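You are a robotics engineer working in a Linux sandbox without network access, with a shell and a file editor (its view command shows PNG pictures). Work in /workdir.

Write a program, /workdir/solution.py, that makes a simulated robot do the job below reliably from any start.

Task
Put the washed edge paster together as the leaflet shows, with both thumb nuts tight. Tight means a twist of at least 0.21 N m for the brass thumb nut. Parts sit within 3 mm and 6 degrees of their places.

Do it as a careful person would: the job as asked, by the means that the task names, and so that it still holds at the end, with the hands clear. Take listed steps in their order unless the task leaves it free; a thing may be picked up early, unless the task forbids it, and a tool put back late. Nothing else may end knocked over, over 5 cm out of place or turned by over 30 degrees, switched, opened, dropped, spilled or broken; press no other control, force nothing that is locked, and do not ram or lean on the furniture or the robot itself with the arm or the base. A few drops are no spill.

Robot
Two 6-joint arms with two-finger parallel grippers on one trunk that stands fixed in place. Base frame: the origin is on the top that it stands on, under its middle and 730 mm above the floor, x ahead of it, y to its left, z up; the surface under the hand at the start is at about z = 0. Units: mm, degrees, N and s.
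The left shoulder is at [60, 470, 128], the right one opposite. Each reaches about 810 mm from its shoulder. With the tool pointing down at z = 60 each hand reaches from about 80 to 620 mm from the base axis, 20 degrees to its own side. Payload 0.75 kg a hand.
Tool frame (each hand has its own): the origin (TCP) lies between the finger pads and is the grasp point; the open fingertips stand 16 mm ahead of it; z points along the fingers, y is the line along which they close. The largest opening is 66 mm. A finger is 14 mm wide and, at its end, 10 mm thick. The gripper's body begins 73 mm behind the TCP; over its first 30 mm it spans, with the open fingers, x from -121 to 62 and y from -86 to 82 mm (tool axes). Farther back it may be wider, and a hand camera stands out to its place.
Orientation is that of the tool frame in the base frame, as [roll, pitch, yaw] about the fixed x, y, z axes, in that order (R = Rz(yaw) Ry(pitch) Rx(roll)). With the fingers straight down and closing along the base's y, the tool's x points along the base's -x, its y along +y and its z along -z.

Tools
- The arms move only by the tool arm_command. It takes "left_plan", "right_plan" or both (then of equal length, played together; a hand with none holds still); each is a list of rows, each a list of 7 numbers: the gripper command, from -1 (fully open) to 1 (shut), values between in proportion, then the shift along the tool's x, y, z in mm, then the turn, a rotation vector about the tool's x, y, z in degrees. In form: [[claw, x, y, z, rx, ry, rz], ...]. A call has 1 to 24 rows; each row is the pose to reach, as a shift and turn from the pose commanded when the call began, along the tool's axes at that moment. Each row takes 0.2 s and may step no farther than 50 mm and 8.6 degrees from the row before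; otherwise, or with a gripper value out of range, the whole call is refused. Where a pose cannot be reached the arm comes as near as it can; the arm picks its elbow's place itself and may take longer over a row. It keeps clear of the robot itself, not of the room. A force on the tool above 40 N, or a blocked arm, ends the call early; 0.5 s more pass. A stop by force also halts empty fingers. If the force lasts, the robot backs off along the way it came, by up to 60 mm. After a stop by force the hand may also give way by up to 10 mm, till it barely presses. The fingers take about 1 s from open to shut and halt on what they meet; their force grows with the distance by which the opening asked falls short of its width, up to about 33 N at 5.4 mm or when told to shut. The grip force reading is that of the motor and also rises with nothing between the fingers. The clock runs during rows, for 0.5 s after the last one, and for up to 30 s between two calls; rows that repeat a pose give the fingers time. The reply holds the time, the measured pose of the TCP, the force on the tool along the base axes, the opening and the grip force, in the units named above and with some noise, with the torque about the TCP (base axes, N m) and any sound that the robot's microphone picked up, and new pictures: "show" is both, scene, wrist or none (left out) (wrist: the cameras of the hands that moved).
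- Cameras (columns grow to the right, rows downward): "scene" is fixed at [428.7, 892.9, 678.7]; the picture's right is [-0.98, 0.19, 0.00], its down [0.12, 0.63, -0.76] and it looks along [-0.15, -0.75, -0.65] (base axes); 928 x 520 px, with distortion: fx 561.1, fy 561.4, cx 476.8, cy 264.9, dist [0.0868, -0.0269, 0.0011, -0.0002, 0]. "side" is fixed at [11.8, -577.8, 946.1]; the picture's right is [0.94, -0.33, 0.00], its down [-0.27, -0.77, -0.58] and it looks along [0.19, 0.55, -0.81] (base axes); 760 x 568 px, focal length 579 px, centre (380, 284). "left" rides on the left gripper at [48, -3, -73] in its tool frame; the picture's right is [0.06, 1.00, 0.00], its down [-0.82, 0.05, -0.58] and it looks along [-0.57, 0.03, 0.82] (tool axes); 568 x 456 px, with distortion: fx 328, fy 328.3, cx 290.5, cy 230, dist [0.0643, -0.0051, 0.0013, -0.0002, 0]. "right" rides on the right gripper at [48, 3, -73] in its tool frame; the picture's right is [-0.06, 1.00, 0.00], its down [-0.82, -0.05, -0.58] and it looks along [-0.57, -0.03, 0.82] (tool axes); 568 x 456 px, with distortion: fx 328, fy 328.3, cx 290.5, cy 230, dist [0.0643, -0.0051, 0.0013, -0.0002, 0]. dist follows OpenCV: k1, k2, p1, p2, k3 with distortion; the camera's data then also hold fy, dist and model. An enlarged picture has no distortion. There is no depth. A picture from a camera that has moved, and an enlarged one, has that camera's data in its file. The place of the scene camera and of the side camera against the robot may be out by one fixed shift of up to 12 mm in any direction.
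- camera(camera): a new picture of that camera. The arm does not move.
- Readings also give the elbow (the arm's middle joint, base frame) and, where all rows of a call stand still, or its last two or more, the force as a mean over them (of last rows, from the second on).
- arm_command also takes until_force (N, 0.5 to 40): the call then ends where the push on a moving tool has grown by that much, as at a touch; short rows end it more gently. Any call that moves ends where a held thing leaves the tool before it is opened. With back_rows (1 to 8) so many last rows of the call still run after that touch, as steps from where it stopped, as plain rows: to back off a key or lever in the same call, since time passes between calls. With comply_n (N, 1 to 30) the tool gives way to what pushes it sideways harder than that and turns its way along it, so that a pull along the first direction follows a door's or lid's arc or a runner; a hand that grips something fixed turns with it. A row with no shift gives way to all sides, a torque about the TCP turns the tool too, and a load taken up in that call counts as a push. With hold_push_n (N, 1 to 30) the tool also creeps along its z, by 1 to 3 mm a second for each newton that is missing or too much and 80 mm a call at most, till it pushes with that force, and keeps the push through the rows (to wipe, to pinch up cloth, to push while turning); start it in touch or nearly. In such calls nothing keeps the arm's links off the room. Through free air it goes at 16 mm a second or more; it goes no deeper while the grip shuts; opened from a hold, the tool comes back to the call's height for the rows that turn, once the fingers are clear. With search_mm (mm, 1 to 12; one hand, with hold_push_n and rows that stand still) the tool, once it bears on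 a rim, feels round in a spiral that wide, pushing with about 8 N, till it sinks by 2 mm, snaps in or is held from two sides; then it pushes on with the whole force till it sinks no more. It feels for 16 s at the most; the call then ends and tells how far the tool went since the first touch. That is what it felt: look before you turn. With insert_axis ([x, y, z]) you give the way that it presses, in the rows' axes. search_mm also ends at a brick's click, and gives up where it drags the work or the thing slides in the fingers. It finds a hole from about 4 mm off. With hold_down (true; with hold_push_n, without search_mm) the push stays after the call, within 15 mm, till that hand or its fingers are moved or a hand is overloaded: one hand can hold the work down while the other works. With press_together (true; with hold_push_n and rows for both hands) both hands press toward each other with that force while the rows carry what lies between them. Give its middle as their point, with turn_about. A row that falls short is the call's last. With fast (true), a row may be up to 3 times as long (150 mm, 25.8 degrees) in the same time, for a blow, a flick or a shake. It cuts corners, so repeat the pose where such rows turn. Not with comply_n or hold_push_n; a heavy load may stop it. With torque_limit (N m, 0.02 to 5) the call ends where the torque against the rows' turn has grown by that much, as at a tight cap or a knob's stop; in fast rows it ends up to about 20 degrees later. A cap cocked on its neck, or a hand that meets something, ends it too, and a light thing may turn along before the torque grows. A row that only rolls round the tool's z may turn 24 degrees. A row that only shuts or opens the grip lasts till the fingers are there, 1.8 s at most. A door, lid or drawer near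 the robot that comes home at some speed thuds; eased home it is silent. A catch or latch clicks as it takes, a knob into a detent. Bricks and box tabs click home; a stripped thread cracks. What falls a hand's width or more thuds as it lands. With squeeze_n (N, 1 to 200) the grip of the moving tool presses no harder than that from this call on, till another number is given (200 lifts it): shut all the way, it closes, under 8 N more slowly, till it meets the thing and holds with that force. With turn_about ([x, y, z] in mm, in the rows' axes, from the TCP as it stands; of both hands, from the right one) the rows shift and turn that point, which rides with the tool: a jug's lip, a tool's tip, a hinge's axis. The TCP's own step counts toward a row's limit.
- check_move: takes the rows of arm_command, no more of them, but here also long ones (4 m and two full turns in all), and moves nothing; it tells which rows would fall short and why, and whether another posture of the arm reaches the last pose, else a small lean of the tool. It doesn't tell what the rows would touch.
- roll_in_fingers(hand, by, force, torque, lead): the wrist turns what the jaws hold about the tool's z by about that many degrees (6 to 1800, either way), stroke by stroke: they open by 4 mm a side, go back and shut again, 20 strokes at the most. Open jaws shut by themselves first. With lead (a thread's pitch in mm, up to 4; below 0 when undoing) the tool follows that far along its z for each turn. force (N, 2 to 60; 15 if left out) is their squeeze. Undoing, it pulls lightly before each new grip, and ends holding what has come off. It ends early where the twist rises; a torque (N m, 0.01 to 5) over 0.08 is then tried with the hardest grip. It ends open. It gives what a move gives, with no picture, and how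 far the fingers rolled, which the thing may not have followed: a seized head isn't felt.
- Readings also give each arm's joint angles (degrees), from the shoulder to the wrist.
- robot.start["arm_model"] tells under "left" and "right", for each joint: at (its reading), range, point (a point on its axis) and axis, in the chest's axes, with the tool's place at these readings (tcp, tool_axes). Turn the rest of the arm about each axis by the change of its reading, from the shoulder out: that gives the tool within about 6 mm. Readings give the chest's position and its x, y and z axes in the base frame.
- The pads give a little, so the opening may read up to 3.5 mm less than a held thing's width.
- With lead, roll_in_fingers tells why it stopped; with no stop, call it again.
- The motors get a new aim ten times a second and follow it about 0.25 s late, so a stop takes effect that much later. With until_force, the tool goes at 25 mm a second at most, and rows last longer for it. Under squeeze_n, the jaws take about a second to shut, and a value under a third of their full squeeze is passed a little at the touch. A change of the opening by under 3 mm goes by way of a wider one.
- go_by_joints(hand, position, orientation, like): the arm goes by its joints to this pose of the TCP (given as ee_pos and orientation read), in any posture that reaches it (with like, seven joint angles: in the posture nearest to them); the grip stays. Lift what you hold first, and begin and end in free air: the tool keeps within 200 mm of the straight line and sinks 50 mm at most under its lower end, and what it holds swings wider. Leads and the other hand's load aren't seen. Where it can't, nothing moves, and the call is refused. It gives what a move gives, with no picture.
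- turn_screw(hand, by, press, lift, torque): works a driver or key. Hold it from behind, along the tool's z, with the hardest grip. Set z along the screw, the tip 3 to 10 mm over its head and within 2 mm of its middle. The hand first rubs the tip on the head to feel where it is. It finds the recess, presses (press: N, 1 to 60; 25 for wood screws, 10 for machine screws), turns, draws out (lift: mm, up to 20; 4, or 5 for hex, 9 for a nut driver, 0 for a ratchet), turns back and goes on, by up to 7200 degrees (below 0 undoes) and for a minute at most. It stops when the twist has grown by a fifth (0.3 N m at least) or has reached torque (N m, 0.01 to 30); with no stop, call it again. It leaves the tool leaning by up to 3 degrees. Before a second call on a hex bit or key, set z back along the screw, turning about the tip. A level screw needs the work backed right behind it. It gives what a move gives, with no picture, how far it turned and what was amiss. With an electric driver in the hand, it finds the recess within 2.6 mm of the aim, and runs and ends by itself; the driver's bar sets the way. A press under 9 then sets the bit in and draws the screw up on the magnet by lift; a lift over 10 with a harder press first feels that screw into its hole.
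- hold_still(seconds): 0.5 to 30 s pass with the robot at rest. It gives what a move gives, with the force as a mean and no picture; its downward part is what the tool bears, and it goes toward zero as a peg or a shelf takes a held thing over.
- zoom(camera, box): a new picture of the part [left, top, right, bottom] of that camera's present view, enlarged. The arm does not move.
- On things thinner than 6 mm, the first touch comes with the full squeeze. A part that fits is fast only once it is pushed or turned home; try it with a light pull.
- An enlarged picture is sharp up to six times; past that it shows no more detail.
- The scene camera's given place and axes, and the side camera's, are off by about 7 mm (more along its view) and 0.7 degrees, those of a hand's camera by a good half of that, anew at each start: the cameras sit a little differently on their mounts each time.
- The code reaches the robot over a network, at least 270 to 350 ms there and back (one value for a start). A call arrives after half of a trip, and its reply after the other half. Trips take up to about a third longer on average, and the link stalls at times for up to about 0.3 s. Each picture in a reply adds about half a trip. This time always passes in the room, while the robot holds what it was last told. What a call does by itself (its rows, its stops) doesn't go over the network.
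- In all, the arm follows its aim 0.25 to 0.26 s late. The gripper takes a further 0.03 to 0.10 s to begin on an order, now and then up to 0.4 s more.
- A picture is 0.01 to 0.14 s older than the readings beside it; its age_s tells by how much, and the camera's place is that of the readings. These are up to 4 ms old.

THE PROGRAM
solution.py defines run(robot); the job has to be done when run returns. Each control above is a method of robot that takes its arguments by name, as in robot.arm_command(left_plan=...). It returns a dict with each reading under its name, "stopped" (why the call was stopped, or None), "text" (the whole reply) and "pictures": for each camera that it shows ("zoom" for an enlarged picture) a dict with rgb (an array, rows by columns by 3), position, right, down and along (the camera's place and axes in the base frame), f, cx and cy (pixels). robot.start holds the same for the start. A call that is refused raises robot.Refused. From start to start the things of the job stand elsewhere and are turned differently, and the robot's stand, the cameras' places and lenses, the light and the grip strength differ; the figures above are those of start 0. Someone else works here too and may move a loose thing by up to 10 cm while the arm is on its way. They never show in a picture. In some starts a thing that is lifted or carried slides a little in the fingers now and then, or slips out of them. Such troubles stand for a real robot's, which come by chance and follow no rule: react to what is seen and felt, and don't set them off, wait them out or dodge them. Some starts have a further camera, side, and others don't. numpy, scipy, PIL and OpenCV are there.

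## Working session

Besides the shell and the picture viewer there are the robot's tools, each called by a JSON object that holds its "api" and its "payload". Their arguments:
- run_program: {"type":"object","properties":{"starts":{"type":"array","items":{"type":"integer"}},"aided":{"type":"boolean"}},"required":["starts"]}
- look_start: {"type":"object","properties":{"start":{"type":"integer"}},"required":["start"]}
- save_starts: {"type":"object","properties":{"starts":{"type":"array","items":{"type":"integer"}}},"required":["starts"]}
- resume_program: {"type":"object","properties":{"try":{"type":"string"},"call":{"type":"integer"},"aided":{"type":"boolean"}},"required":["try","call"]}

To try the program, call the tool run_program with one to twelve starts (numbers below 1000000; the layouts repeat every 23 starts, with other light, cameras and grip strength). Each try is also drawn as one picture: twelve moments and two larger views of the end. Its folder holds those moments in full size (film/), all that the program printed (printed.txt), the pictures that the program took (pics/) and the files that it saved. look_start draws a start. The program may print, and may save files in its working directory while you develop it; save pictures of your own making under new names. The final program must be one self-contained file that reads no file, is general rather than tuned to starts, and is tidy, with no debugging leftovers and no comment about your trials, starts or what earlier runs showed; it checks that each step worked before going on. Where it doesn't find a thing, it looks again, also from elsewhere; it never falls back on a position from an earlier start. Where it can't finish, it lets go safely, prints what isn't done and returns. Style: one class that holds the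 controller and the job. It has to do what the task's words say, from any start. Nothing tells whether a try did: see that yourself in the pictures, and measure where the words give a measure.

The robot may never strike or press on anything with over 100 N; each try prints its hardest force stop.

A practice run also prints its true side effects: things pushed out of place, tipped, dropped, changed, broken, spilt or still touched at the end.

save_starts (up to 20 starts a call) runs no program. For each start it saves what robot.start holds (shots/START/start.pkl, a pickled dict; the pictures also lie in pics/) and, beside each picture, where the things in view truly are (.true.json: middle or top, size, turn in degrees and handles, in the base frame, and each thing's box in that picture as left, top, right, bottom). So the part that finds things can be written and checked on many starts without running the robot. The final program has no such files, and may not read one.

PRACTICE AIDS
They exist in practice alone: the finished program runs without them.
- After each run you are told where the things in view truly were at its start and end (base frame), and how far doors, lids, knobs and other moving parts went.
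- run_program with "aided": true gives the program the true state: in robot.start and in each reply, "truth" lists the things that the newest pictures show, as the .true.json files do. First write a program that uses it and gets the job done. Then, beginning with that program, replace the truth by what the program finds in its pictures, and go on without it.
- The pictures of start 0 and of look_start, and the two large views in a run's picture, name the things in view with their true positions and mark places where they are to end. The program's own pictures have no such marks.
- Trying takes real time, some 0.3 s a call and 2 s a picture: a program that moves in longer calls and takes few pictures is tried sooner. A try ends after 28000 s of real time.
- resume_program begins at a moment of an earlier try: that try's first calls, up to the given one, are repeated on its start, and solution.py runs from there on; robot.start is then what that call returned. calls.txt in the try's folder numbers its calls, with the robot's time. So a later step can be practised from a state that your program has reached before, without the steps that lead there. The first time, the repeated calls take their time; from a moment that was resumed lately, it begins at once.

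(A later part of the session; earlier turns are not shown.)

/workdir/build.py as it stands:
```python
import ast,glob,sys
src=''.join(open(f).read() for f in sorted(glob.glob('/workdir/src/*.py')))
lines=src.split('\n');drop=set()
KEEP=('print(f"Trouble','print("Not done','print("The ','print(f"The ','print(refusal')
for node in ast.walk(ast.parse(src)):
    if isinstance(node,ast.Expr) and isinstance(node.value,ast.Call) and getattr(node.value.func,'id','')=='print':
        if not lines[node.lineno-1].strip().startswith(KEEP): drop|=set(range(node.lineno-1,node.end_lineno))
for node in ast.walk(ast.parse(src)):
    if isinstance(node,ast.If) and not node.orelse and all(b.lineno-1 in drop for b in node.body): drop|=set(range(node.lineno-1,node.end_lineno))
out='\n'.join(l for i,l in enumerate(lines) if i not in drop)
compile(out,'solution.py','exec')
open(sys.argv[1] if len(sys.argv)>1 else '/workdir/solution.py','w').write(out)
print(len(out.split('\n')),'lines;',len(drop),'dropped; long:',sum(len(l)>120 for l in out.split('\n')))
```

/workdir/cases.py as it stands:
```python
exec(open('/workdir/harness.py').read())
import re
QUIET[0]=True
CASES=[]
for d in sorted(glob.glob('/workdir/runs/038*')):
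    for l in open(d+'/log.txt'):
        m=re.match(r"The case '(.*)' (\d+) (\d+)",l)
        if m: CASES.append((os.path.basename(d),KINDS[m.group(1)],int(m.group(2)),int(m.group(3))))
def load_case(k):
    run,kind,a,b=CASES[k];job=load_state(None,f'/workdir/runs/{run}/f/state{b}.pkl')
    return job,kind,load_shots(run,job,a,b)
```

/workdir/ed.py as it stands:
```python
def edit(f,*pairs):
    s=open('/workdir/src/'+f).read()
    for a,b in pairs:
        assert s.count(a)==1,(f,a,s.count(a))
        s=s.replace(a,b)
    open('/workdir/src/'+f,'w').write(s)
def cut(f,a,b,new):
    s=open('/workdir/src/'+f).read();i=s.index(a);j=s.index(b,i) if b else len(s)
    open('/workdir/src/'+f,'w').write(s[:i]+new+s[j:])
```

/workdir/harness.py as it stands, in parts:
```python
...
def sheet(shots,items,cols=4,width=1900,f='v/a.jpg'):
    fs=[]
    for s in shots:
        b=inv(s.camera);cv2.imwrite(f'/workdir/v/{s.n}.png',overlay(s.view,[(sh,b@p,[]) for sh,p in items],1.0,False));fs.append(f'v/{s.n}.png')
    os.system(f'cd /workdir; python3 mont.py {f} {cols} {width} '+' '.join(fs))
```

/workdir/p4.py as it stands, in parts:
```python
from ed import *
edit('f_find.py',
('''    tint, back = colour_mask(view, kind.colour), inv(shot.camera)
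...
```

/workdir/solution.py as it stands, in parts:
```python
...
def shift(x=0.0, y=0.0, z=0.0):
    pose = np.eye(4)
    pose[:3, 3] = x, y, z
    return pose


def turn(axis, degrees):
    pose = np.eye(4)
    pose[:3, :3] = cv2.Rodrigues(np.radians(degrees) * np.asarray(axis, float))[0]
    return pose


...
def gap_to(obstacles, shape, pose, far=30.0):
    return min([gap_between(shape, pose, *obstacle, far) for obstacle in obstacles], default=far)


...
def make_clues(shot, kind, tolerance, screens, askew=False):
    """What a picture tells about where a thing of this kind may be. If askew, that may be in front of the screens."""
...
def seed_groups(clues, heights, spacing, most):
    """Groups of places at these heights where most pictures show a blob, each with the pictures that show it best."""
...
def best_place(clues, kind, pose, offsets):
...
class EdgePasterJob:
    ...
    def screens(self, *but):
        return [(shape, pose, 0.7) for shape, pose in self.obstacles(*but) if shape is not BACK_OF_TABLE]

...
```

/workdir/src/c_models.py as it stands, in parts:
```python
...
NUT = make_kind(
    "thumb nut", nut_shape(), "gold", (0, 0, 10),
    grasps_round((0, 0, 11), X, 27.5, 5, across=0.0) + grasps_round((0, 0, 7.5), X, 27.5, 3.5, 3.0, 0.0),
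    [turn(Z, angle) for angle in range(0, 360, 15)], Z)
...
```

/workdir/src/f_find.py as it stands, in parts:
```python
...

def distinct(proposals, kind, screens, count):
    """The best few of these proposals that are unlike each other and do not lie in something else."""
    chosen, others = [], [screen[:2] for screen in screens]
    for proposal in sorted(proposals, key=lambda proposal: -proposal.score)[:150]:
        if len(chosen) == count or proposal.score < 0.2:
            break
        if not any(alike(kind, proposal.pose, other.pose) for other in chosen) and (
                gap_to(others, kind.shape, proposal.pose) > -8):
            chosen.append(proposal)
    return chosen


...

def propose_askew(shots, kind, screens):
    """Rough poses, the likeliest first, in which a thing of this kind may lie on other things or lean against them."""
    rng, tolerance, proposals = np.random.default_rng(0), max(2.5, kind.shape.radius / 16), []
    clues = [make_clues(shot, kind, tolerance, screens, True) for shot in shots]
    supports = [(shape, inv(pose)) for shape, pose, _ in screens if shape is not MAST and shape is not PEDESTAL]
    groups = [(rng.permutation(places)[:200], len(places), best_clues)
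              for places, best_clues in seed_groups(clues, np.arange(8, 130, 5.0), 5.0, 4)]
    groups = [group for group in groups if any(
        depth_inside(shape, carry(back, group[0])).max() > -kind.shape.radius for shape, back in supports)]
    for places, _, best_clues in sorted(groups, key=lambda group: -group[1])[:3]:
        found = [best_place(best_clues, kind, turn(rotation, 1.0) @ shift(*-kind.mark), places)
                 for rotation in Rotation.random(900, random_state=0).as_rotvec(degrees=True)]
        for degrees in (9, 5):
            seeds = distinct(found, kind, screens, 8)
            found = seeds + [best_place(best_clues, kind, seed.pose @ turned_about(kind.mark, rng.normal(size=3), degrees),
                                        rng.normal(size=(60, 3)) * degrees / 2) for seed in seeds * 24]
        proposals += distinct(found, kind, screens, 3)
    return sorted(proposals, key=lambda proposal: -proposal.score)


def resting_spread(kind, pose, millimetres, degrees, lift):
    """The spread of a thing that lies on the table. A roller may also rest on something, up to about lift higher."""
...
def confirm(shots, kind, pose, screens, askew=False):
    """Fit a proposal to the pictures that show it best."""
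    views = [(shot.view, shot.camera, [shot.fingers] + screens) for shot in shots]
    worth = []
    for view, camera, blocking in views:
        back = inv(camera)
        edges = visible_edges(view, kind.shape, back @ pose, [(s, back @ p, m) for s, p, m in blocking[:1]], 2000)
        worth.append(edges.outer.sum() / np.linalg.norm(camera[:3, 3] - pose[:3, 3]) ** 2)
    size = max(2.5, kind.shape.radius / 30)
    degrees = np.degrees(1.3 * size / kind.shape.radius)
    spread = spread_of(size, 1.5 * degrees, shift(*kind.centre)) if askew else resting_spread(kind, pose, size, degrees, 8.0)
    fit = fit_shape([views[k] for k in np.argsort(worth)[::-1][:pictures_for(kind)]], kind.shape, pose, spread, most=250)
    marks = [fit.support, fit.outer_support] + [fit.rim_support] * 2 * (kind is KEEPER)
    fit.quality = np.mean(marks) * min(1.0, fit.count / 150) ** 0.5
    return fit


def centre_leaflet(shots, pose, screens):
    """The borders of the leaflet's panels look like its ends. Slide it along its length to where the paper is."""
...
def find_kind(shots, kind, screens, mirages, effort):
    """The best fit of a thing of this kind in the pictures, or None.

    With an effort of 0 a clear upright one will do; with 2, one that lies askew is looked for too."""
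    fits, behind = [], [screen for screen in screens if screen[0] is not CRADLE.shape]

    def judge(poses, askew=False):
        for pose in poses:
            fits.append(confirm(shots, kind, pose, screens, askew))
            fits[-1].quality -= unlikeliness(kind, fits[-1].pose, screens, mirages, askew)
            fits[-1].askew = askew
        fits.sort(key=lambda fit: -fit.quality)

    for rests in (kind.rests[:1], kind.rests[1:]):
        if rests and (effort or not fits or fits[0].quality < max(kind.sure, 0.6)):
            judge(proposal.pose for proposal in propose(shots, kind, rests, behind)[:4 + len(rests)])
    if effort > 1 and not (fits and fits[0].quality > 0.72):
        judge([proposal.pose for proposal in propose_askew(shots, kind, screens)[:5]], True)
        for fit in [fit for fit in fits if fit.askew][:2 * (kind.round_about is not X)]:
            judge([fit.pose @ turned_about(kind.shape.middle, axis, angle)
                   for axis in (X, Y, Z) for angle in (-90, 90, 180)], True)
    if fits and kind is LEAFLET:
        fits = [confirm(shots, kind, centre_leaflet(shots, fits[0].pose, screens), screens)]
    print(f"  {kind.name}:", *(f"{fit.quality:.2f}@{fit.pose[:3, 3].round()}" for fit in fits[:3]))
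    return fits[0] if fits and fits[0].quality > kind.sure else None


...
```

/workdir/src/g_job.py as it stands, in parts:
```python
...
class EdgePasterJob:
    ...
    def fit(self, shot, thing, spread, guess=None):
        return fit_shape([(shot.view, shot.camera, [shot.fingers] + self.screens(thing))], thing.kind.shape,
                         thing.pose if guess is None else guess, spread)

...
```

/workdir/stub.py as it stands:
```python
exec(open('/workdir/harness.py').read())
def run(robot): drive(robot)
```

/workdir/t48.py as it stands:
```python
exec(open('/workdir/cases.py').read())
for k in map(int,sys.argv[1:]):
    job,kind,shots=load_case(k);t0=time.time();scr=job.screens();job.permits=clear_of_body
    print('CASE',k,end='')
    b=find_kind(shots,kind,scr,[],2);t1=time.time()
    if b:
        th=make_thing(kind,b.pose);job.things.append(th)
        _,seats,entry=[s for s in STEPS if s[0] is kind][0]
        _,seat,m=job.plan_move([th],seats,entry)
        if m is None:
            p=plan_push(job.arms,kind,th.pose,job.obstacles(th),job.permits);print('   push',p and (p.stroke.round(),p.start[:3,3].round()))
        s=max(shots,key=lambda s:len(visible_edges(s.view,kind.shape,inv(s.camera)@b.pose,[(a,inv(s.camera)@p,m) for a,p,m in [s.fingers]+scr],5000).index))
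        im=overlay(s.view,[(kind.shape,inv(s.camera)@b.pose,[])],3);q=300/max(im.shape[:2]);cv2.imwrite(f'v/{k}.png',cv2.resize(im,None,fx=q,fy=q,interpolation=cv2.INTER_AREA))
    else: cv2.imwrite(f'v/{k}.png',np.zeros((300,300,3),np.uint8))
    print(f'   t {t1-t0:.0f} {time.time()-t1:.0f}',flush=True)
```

```bash
cd /workdir; ls -la --time-style=full-iso build.py runs/039_start105/solution.py runs/039_start105/film.png runs/039_start112/film.png; ls -la --time-style=full-iso runs/039_start105/pics | sed -n '4p;$p'; uptime; export OMP_NUM_THREADS=1 OPENBLAS_NUM_THREADS=1; cat > t49.py <<'EOF'
exec(open('/workdir/cases.py').read())
job,kind,shots=load_case(19);scr=job.screens()
rng, tolerance = np.random.default_rng(0), max(2.5, kind.shape.radius / 16)
clues = [make_clues(shot, kind, tolerance, scr, True) for shot in shots]
groups=[(p,b) for p,b in seed_groups(clues, np.arange(8, 130, 5.0), 5.0, 4)]
print([(len(p),p.mean(0).round()) for p,b in groups])
p,b=max(groups,key=lambda g:len(g[0]));p=rng.permutation(p)[:200]
found = [best_place(b, kind, turn(r, 1.0) @ shift(*-kind.mark), p) for r in Rotation.random(900, random_state=0).as_rotvec(degrees=True)]
found.sort(key=lambda f:-f.score)
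for f in found[:12]: print(round(f.score,2),f.pose[:3,3].round(),f.pose[2,:3],round(gap_to([s[:2] for s in scr],kind.shape,f.pose),1))
EOF
python3 t49.py
```

```text
-rw-r--r-- 1 agent agent     947 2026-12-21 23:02:02.115417072 +0000 build.py
-rw-r--r-- 1 agent agent 1210121 1970-01-01 00:00:00.000000000 +0000 runs/039_start105/film.png
-rw-r--r-- 1 agent agent  122759 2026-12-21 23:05:33.051172447 +0000 runs/039_start105/solution.py
-rw-r--r-- 1 agent agent 1184589 1970-01-01 00:00:00.000000000 +0000 runs/039_start112/film.png
-rw-r--r-- 1 agent agent    273 1970-01-01 00:00:00.000000000 +0000 000_left.json
-rw-r--r-- 1 agent agent 319660 1970-01-01 00:00:00.000000000 +0000 757_left.png
 23:31:56 up  1:25,  0 users,  load average: 0.06, 0.06, 0.13
[(153, array([ 400., -220.,   15.])), (51, array([ 347., -200.,   19.])), (39, array([352., -39.,  15.])), (6342, array([373.,  23.,  65.])), (5, array([455.,   5.,   8.])), (6, array([334., -35.,  47.]))]
0.24 [337.  15.  62.] [-0.68 -0.15  0.72] -8.2
0.22 [282.   4.  59.] [-0.98 -0.19 -0.03] -16.7
0.21 [412.  30. 141.] [ 0.84 -0.05 -0.53] -4.9
0.21 [288.  26.  71.] [-0.99 -0.06  0.16] -15.4
0.21 [322. -15.  88.] [-0.58  0.8  -0.17] -9.2
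0.19 [358.  -6.  74.] [ 0.93 -0.34 -0.17] -11.5
0.19 [323.  20.  76.] [-0.53 -0.08  0.85] -6.5
0.18 [297.  55.  94.] [0.04 0.99 0.16] -11.1
0.17 [293.  23. 116.] [ 0.85  0.08 -0.52] -13.9
0.17 [344.  23.  48.] [-0.97 -0.03  0.23] -6.9
0.17 [325.  31.  75.] [-0.46  0.1   0.88] -1.8
0.17 [410.  10. 111.] [ 0.95 -0.28 -0.1 ] -8.3
```

```bash
cd /workdir; export OMP_NUM_THREADS=1 OPENBLAS_NUM_THREADS=1; python3 - <<'EOF'
from ed import *
edit('f_find.py',('''    groups = [(rng.permutation(places)[:200], len(places), best_clues)
''','''    groups = [(rng.permutation(innermost(places, 1200))[:250], len(places), best_clues)
'''),('''def propose_askew(''','''def innermost(places, count):
    return places[np.argsort(np.linalg.norm(places - places.mean(axis=0), axis=1))[:count]]


def propose_askew('''),("proposal.score < 0.2:","proposal.score < 0.17:"))
EOF
cp stub.py solution.py; (python3 t48.py 19 18 9 0 1 2 3 4 5 6 7 > o1.txt 2>&1 &) ; python3 t48.py 8 10 12 13 15 16 17 20 21 > o2.txt 2>&1; sleep 45; cat o1.txt o2.txt | grep -v "^ *$" | cut -c1-150
```

```text
CASE 19  feed table: 0.61@[350.  29.  43.] 0.32@[350.  29.  43.] 0.21@[361.  36.  45.]
feed table: left hand, cost 5.2, to the table
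   t 34 1
CASE 18  keeper plate: 0.61@[270. 137.  22.] 0.60@[270. 137.  22.] 0.60@[279. 145.  20.]
   t 24 0
CASE 9  thumb nut: 0.84@[264. 132.  -2.] 0.84@[266. 134.  17.] 0.55@[259. 137.   4.]
thumb nut: left hand, cost 0.2, to the frame
   t 4 2
CASE 0  keeper plate: 0.83@[ 223. -209.    9.] 0.82@[ 223. -209.    9.] 0.82@[ 220. -209.   21.]
keeper plate: right hand, cost 1.1, to the frame
   t 33 1
CASE 1  thumb nut: 0.83@[ 285. -240.   17.] 0.72@[ 285. -240.   -1.] 0.51@[ 290. -234.    5.]
thumb nut: right hand, cost 21.2, to the table
   t 3 12
CASE 2  wiper: 0.73@[ 146. -163.   20.] 0.60@[147. -92.  20.] 0.42@[ 147. -160.   33.]
wiper: right hand, cost 18.5, to the table
   t 10 4
CASE 3  rubber roller: 0.70@[137.  33.  15.] 0.62@[137.  33.  16.] 0.25@[ 237. -335.   17.]
rubber roller: left hand, cost 3.1, to the frame
   t 52 1
CASE 4  thumb nut: 0.88@[ 409. -115.    0.] 0.65@[ 414. -109.    6.] 0.64@[ 415. -119.    5.]
thumb nut: right hand, cost 0.5, to the frame
   t 5 2
CASE 5  wiper: 0.79@[ 442. -185.   19.] 0.78@[ 442. -184.   19.] 0.59@[ 388. -131.   31.]
wiper: right hand, cost 16.8, to the table
   t 25 1
CASE 8  feed table: 0.88@[199.  78.  15.] 0.38@[192.  77.  27.] 0.19@[269.  84.   0.]
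feed table: left hand, cost 4.0, to the table
   t 9 3
CASE 10  wiper: 0.72@[252. 112.  41.] 0.54@[191. 156.  40.] 0.52@[186. 147.  40.]
wiper: left hand, cost 6.4, to the table
   t 7 3
CASE 12  brass bearing: 0.64@[388. -42.   0.] 0.64@[389. -44.  -1.] 0.45@[388. -43.  24.]
brass bearing: right hand, cost 0.5, to the frame
   t 23 1
CASE 13  blue bearing: 0.68@[290.  26.  31.] 0.68@[290.  26.  31.] 0.67@[290.  26.  31.]
blue bearing: right hand, cost 7.8, to the frame
   t 21 4
CASE 15  trough: 0.90@[271.  12.  26.] 0.90@[271.  12.  26.] 0.90@[271.  12.  26.]
trough: left hand, cost 0.4, to the frame
   t 42 0
CASE 16  brass bearing: 0.75@[149. 275.  24.] 0.73@[149. 275.  23.] 0.53@[149. 275.  -0.]
brass bearing: left hand, cost 18.4, to the table
   t 3 3
CASE 17  blue bearing: 0.73@[348.   6.  34.] 0.67@[349.   7.  33.] 0.65@[348.   7.  33.]
blue bearing: left hand, cost 14.7, to the table
   t 22 3
CASE 20  steel roller: 0.13@[381. 122.  25.] 0.07@[401. -13.  22.] 0.04@[494. 165.  17.]
   t 20 0
CASE 21  blue bearing: 0.62@[436. 103.  13.] 0.54@[417.  75.  13.] 0.53@[417.  75.  13.]
blue bearing: left hand, cost 10.0, to the table
   t 5 5
```

```bash
cd /workdir; export OMP_NUM_THREADS=1 OPENBLAS_NUM_THREADS=1; cat o1.txt | tail -7 | cut -c1-120; cat > t49.py <<'EOF'
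exec(open('/workdir/cases.py').read())
job,kind,shots=load_case(int(sys.argv[1]));scr=job.screens()
rng, tolerance = np.random.default_rng(0), max(2.5, kind.shape.radius / 16)
clues = [make_clues(shot, kind, tolerance, scr, True) for shot in shots]
groups=[(p,b) for p,b in seed_groups(clues, np.arange(8, 130, 5.0), 5.0, 4)]
print([(len(p),p.mean(0).round()) for p,b in groups])
p,b=max(groups,key=lambda g:len(g[0]));p=rng.permutation(innermost(p,1200))[:250]
found = [best_place(b, kind, turn(r, 1.0) @ shift(*-kind.mark), p) for r in Rotation.random(900, random_state=0).as_rotvec(degrees=True)]
found.sort(key=lambda f:-f.score)
for f in found[:8]: print(round(f.score,2),f.pose[:3,3].round(),f.pose[:3,0],round(gap_to([s[:2] for s in scr],kind.shape,f.pose),1))
P=propose_askew(shots,kind,scr)
for f in P: print(round(f.score,2),f.pose[:3,3].round(),f.pose[:3,0],round(gap_to([s[:2] for s in scr],kind.shape,f.pose),1),confirm(shots,kind,f.pose,scr,True).quality)
sheet(shots[:6],[(kind.shape,found[0].pose)],3,1500)
EOF
python3 t49.py 20
```

```text
   t 5 2
CASE 5  wiper: 0.79@[ 442. -185.   19.] 0.78@[ 442. -184.   19.] 0.59@[ 388. -131.   31.]
wiper: right hand, cost 16.8, to the table
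   t 25 1
CASE 6  blue bearing: 0.87@[193.  88.  16.] 0.80@[187.  55.  16.] 0.45@[190.  72.  34.]
blue bearing: left hand, cost 6.5, to the table
   t 4 3
[(1067, array([449.,  51.,  36.]))]
0.41 [495.  42. 107.] [-0.47  0.12 -0.88] 30.0
0.4 [458.  48. 139.] [-0.12  0.02 -0.99] 30.0
0.39 [483.   2. 128.] [-0.4   0.45 -0.8 ] 30.0
0.39 [344.  77.  38.] [ 0.95 -0.3   0.09] -8.9
0.38 [518.  39. 100.] [-0.69  0.1  -0.72] 24.9
0.38 [443.  85. 129.] [-0.12 -0.42 -0.9 ] 30.0
0.37 [483.  38. 121.] [-0.17  0.2  -0.97] 30.0
0.37 [476.   1. 123.] [-0.29  0.46 -0.84] 30.0
0.5 [377.  70. 113.] [ 0.61 -0.17 -0.77] 30.0 0.12641096
0.46 [354.  78.  78.] [ 0.85 -0.2  -0.49] 11.6 0.207439
0.44 [412.  58. 127.] [ 0.34 -0.05 -0.94] 30.0 0.19900456
```

View /workdir/v/a.jpg

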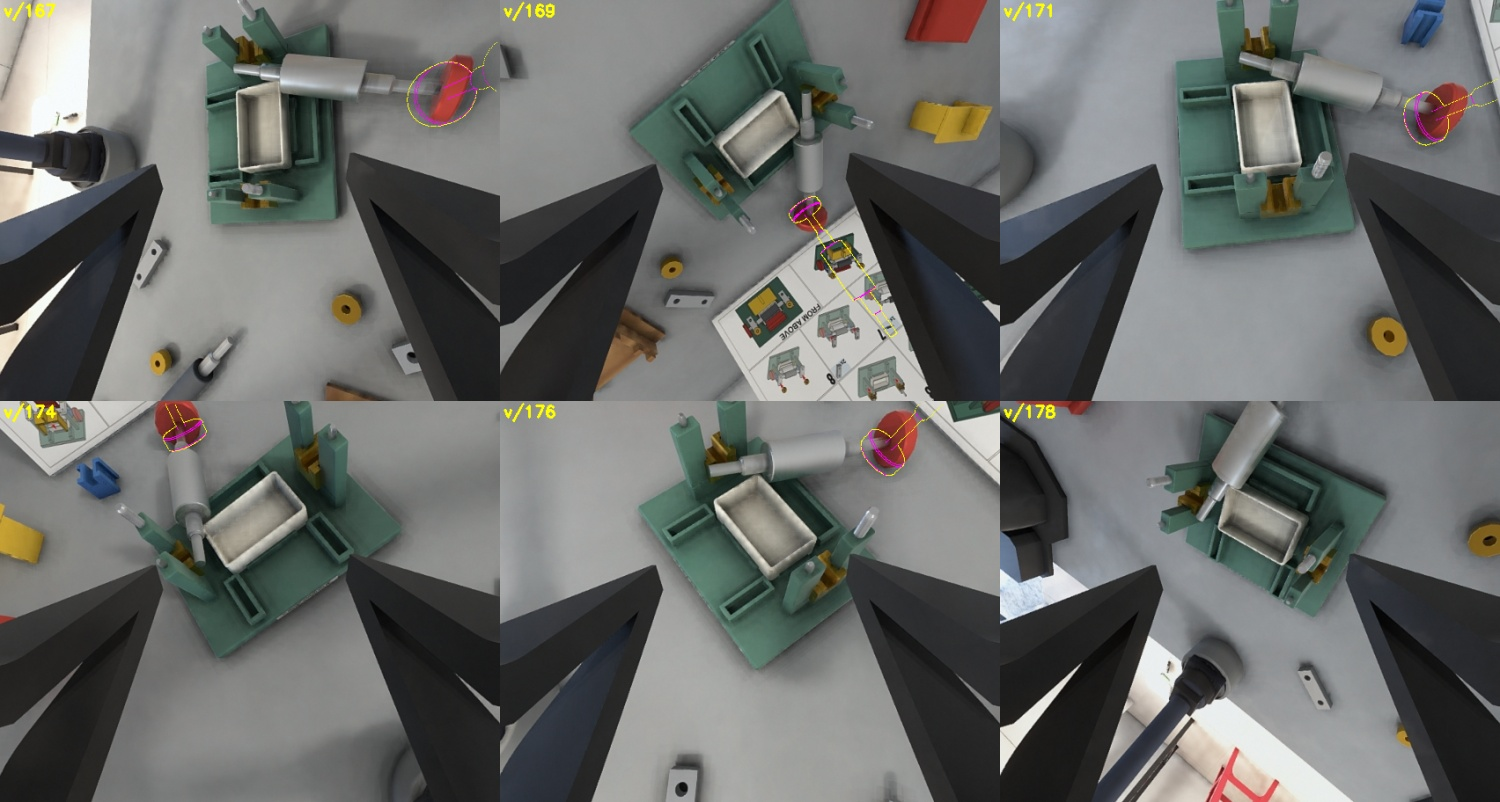

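```bash
cd /workdir; export OMP_NUM_THREADS=1 OPENBLAS_NUM_THREADS=1; python3 - <<'EOF'
from ed import *
edit('f_find.py',('''def distinct(proposals, kind, screens, count):
    """The best few of these proposals that are unlike each other and do not lie in something else."""''','''def distinct(proposals, kind, screens, count, gaps=(-8, np.inf)):
    """The best few of these proposals that are unlike each other, and whose gap to the other things is within gaps."""'''),
("[:150]:","[:300]:"),
("gap_to(others, kind.shape, proposal.pose) > -8):","gaps[0] < gap_to(others, kind.shape, proposal.pose) < gaps[1]):"),
("seeds = distinct(found, kind, screens, 8)","seeds = distinct(found, kind, screens, 8, (-4 - degrees, 4 + degrees))"),
("proposals += distinct(found, kind, screens, 3)\n    return sorted(proposals, key=lambda proposal: -proposal.score)\n\n\ndef resting","proposals += distinct(found, kind, screens, 3, (-8, 8))\n    return sorted(proposals, key=lambda proposal: -proposal.score)\n\n\ndef resting"))
EOF
(python3 t48.py 19 18 0 7 3 > o1.txt 2>&1 &) ; python3 t48.py 20 12 13 15 17 10 > o2.txt 2>&1; sleep 25; cat o1.txt o2.txt | grep -v "^ *$" | cut -c1-150
```

```text
CASE 19  feed table: 0.61@[350.  29.  43.] 0.32@[350.  29.  43.] 0.32@[350.  29.  43.]
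feed table: left hand, cost 5.2, to the table
   t 38 2
CASE 18  keeper plate: 0.61@[270. 137.  22.] 0.60@[270. 137.  22.] 0.60@[279. 145.  20.]
   t 22 0
CASE 0  keeper plate: 0.83@[ 223. -209.    9.] 0.82@[ 223. -209.    9.] 0.82@[ 220. -209.   21.]
keeper plate: right hand, cost 1.1, to the frame
   t 28 1
CASE 7  rubber roller: 0.76@[ 139. -139.   27.] 0.35@[ 141. -162.   25.] 0.26@[ 138. -138.   34.]
rubber roller: right hand, cost 0.8, to the frame
   t 54 2
CASE 20  steel roller: 0.67@[346.  75.  43.] 0.27@[348.  82.  34.] 0.13@[381. 122.  25.]
steel roller: left hand, cost 1.0, to the frame
   t 25 1
CASE 12  brass bearing: 0.64@[388. -42.   0.] 0.64@[389. -44.  -1.] 0.45@[388. -43.  24.]
brass bearing: right hand, cost 0.5, to the frame
   t 14 0
CASE 13  blue bearing: 0.68@[290.  26.  31.] 0.68@[290.  26.  31.] 0.67@[290.  26.  31.]
blue bearing: right hand, cost 7.8, to the frame
   t 23 3
CASE 15  trough: 0.90@[271.  12.  26.] 0.90@[271.  12.  26.] 0.90@[271.  12.  26.]
trough: left hand, cost 0.4, to the frame
   t 34 0
CASE 17  blue bearing: 0.73@[348.   6.  34.] 0.67@[349.   7.  33.] 0.65@[348.   7.  33.]
blue bearing: left hand, cost 14.7, to the table
   t 28 3
CASE 10  wiper: 0.72@[252. 112.  41.] 0.54@[191. 156.  40.] 0.52@[186. 147.  40.]
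wiper: left hand, cost 6.4, to the table
   t 8 5
```

```bash
cd /workdir; grep -h "thumb nut: .*@" runs/03[67]*/log.txt | sed 's/\[[0-9]*\] *thumb/thumb/' | cut -c1-120 | head -24; ls runs/036_start76/f | head -3; ls runs/036_start76/f | wc -l; grep -n "thumb nut: 0\.[0-9]* of" runs/036_start76/log.txt | cut -c1-110
```

```text
  thumb nut: 0.90@[ 141. -271.    1.] 0.87@[ 377. -151.    0.] 0.59@[ 384. -154.    5.]
  thumb nut: 0.87@[ 377. -151.    0.] 0.59@[ 384. -154.    5.] 0.51@[ 377. -155.   19.]
  thumb nut: 0.94@[ 225. -389.    0.] 0.83@[ 259. -558.    0.] 0.60@[ 259. -557.   19.]
  thumb nut: 0.83@[ 259. -558.    0.] 0.60@[ 259. -557.   19.] 0.59@[ 254. -551.    5.]
  thumb nut: 0.92@[ 274. -445.    0.] 0.82@[112.  20.   0.] 0.69@[ 273. -437.    5.]
  thumb nut: 0.82@[112.  20.   0.] 0.64@[106.  25.   5.] 0.48@[110.  22.  18.]
  thumb nut: 0.92@[142. -46.   1.] 0.67@[144. -57.  13.] 0.60@[142. -55.   5.]
  thumb nut: 0.87@[164. -35.   0.] 0.83@[ 134. -311.    1.] 0.75@[ 127. -310.    6.]
  thumb nut: 0.83@[ 134. -311.    1.] 0.75@[ 127. -310.    6.] 0.53@[ 145. -315.   13.]
  thumb nut: 0.92@[ 320. -222.   -0.] 0.90@[ 367. -146.   -0.] 0.66@[ 318. -229.    5.]
  thumb nut: 0.90@[ 367. -146.   -0.] 0.53@[ 370. -153.    6.] 0.46@[ 369. -150.   18.]
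  thumb nut: 0.94@[ 144. -289.   -0.] 0.91@[ 482. -129.   -0.] 0.65@[ 136. -287.    6.]
  thumb nut: 0.91@[ 482. -129.   -0.] 0.63@[ 488. -133.    5.] 0.61@[ 483. -130.   20.]
  thumb nut: 0.94@[ 223. -360.    0.] 0.85@[ 160. -218.    0.] 0.66@[ 223. -360.   20.]
  thumb nut: 0.85@[ 160. -218.    0.] 0.62@[ 159. -218.   20.] 0.61@[ 156. -225.    5.]
  thumb nut: 0.89@[ 134. -310.    1.] 0.86@[164. -35.   0.] 0.72@[ 137. -303.    6.]
  thumb nut: 0.86@[164. -35.   0.] 0.50@[156. -35.   6.] 0.48@[163. -35.  18.]
fit001.pkl
fit002.pkl
fit003.pkl
359
210:[121][122]  thumb nut: 0.80 of 325 [ 0.6  0.5 -0.8  0.1  0.3  2.2]
289:[169][170]  thumb nut: 0.76 of 318 [-0.5  1.2 -0.6  0.3 -0.   0.6]
293:[171][172]  held thumb nut: 0.84 of 251 [ 0.1 -0.  -0.  -0.  -1.1  0.1] 26.5
295:[173][174]  held thumb nut: 0.66 of 252 [-0.1 -0.1  0.2 -0.3  0.3  0.1] 26.5
299:[177][178]  held thumb nut: 0.68 of 252 [ 0.  -0.  -0.  -0.2 -0.4  0.1] 26.5
313:[183][184]  seated thumb nut: 0.69 of 311 [ 0.1  0.6 -1.   1.2 -0.6 -0.7]
346:[189][190]  seated thumb nut: 0.65 of 311 [-0.1 -0.5 -1.   0.3 -0.1 -0. ]
349:[191][192]  thumb nut: 0.82 of 332 [ 0.2  1.6 -0.5  0.4  0.  -1.1]
353:[193][194]  held thumb nut: 0.89 of 260 [ 0.7 -0.1 -0.2 -0.1 -0.9  0.1] 26.9
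355:[195][196]  held thumb nut: 0.84 of 262 [ 0.1  0.1 -0.1 -0.   0.1  0. ] 26.9
360:[199][200]  held thumb nut: 0.83 of 262 [ 0.1 -0.   0.1 -0.1 -0.4  0.1] 26.9
371:[205][206]  seated thumb nut: 0.85 of 325 [ 0.2  0.9 -0.6  2.2 -0.2  0.4]
404:[211][212]  seated thumb nut: 0.62 of 318 [-0.3 -0.3 -1.   0.1  0.2 -0. ]
```

```bash
cd /workdir; export OMP_NUM_THREADS=1 OPENBLAS_NUM_THREADS=1; python3 - <<'EOF'
from ed import *
edit('f_find.py',('''    fit.quality = np.mean(marks) * min(1.0, fit.count / 150) ** 0.5
''','''    fit.quality = np.mean(marks) * min(1.0, fit.count / 150) ** 0.5
    # An upright nut also fits on one that lies boss up, but not the other way round.
    fit.quality += 0.1 * (kind is NUT and fit.pose[2, 2] < -0.9)
'''),("fits[0].quality > kind.sure else None","fits[0].quality > kind.sure - 0.04 * fits[0].askew else None"),
('''        fits = [confirm(shots, kind, centre_leaflet(shots, fits[0].pose, screens), screens)]
''','''        fits, pose = [], centre_leaflet(shots, fits[0].pose, screens)
        judge([pose])
'''))
EOF
grep -n "def find_kind" -A26 src/f_find.py | tail -10; python3 t48.py 18 9 1 4; grep -h "leaflet: " runs/036*/log.txt | cut -c1-100
```

```text
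265-        judge([proposal.pose for proposal in propose_askew(shots, kind, screens)[:5]], True)
266-        for fit in [fit for fit in fits if fit.askew][:2 * (kind.round_about is not X)]:
267-            judge([fit.pose @ turned_about(kind.shape.middle, axis, angle)
268-                   for axis in (X, Y, Z) for angle in (-90, 90, 180)], True)
269-    if fits and kind is LEAFLET:
270-        fits, pose = [], centre_leaflet(shots, fits[0].pose, screens)
271-        judge([pose])
272-    print(f"  {kind.name}:", *(f"{fit.quality:.2f}@{fit.pose[:3, 3].round()}" for fit in fits[:3]))
273-    return fits[0] if fits and fits[0].quality > kind.sure - 0.04 * fits[0].askew else None
274-
CASE 18  keeper plate: 0.61@[270. 137.  22.] 0.60@[270. 137.  22.] 0.60@[279. 145.  20.]
   push None
   t 28 15
CASE 9  thumb nut: 0.94@[266. 134.  17.] 0.84@[264. 132.  -2.] 0.55@[259. 137.   4.]
thumb nut: left hand, cost 20.1, to the table
   t 4 15
CASE 1  thumb nut: 0.93@[ 285. -240.   17.] 0.72@[ 285. -240.   -1.] 0.51@[ 290. -234.    5.]
thumb nut: right hand, cost 21.2, to the table
   t 3 13
CASE 4  thumb nut: 0.88@[ 409. -115.    0.] 0.71@[ 412. -117.   18.] 0.65@[ 414. -109.    6.]
thumb nut: right hand, cost 0.5, to the frame
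   t 3 2
  leaflet: 0.97@[625.  39.   1.]
  leaflet: 0.99@[ 630. -105.    1.]
  leaflet: 1.00@[612.   1.   1.]
  leaflet: 1.00@[620.  47.   1.]
  leaflet: 0.99@[ 605. -101.    1.]
  leaflet: 0.96@[630. -74.   1.]
  leaflet: 0.99@[565. -43.   0.]
```

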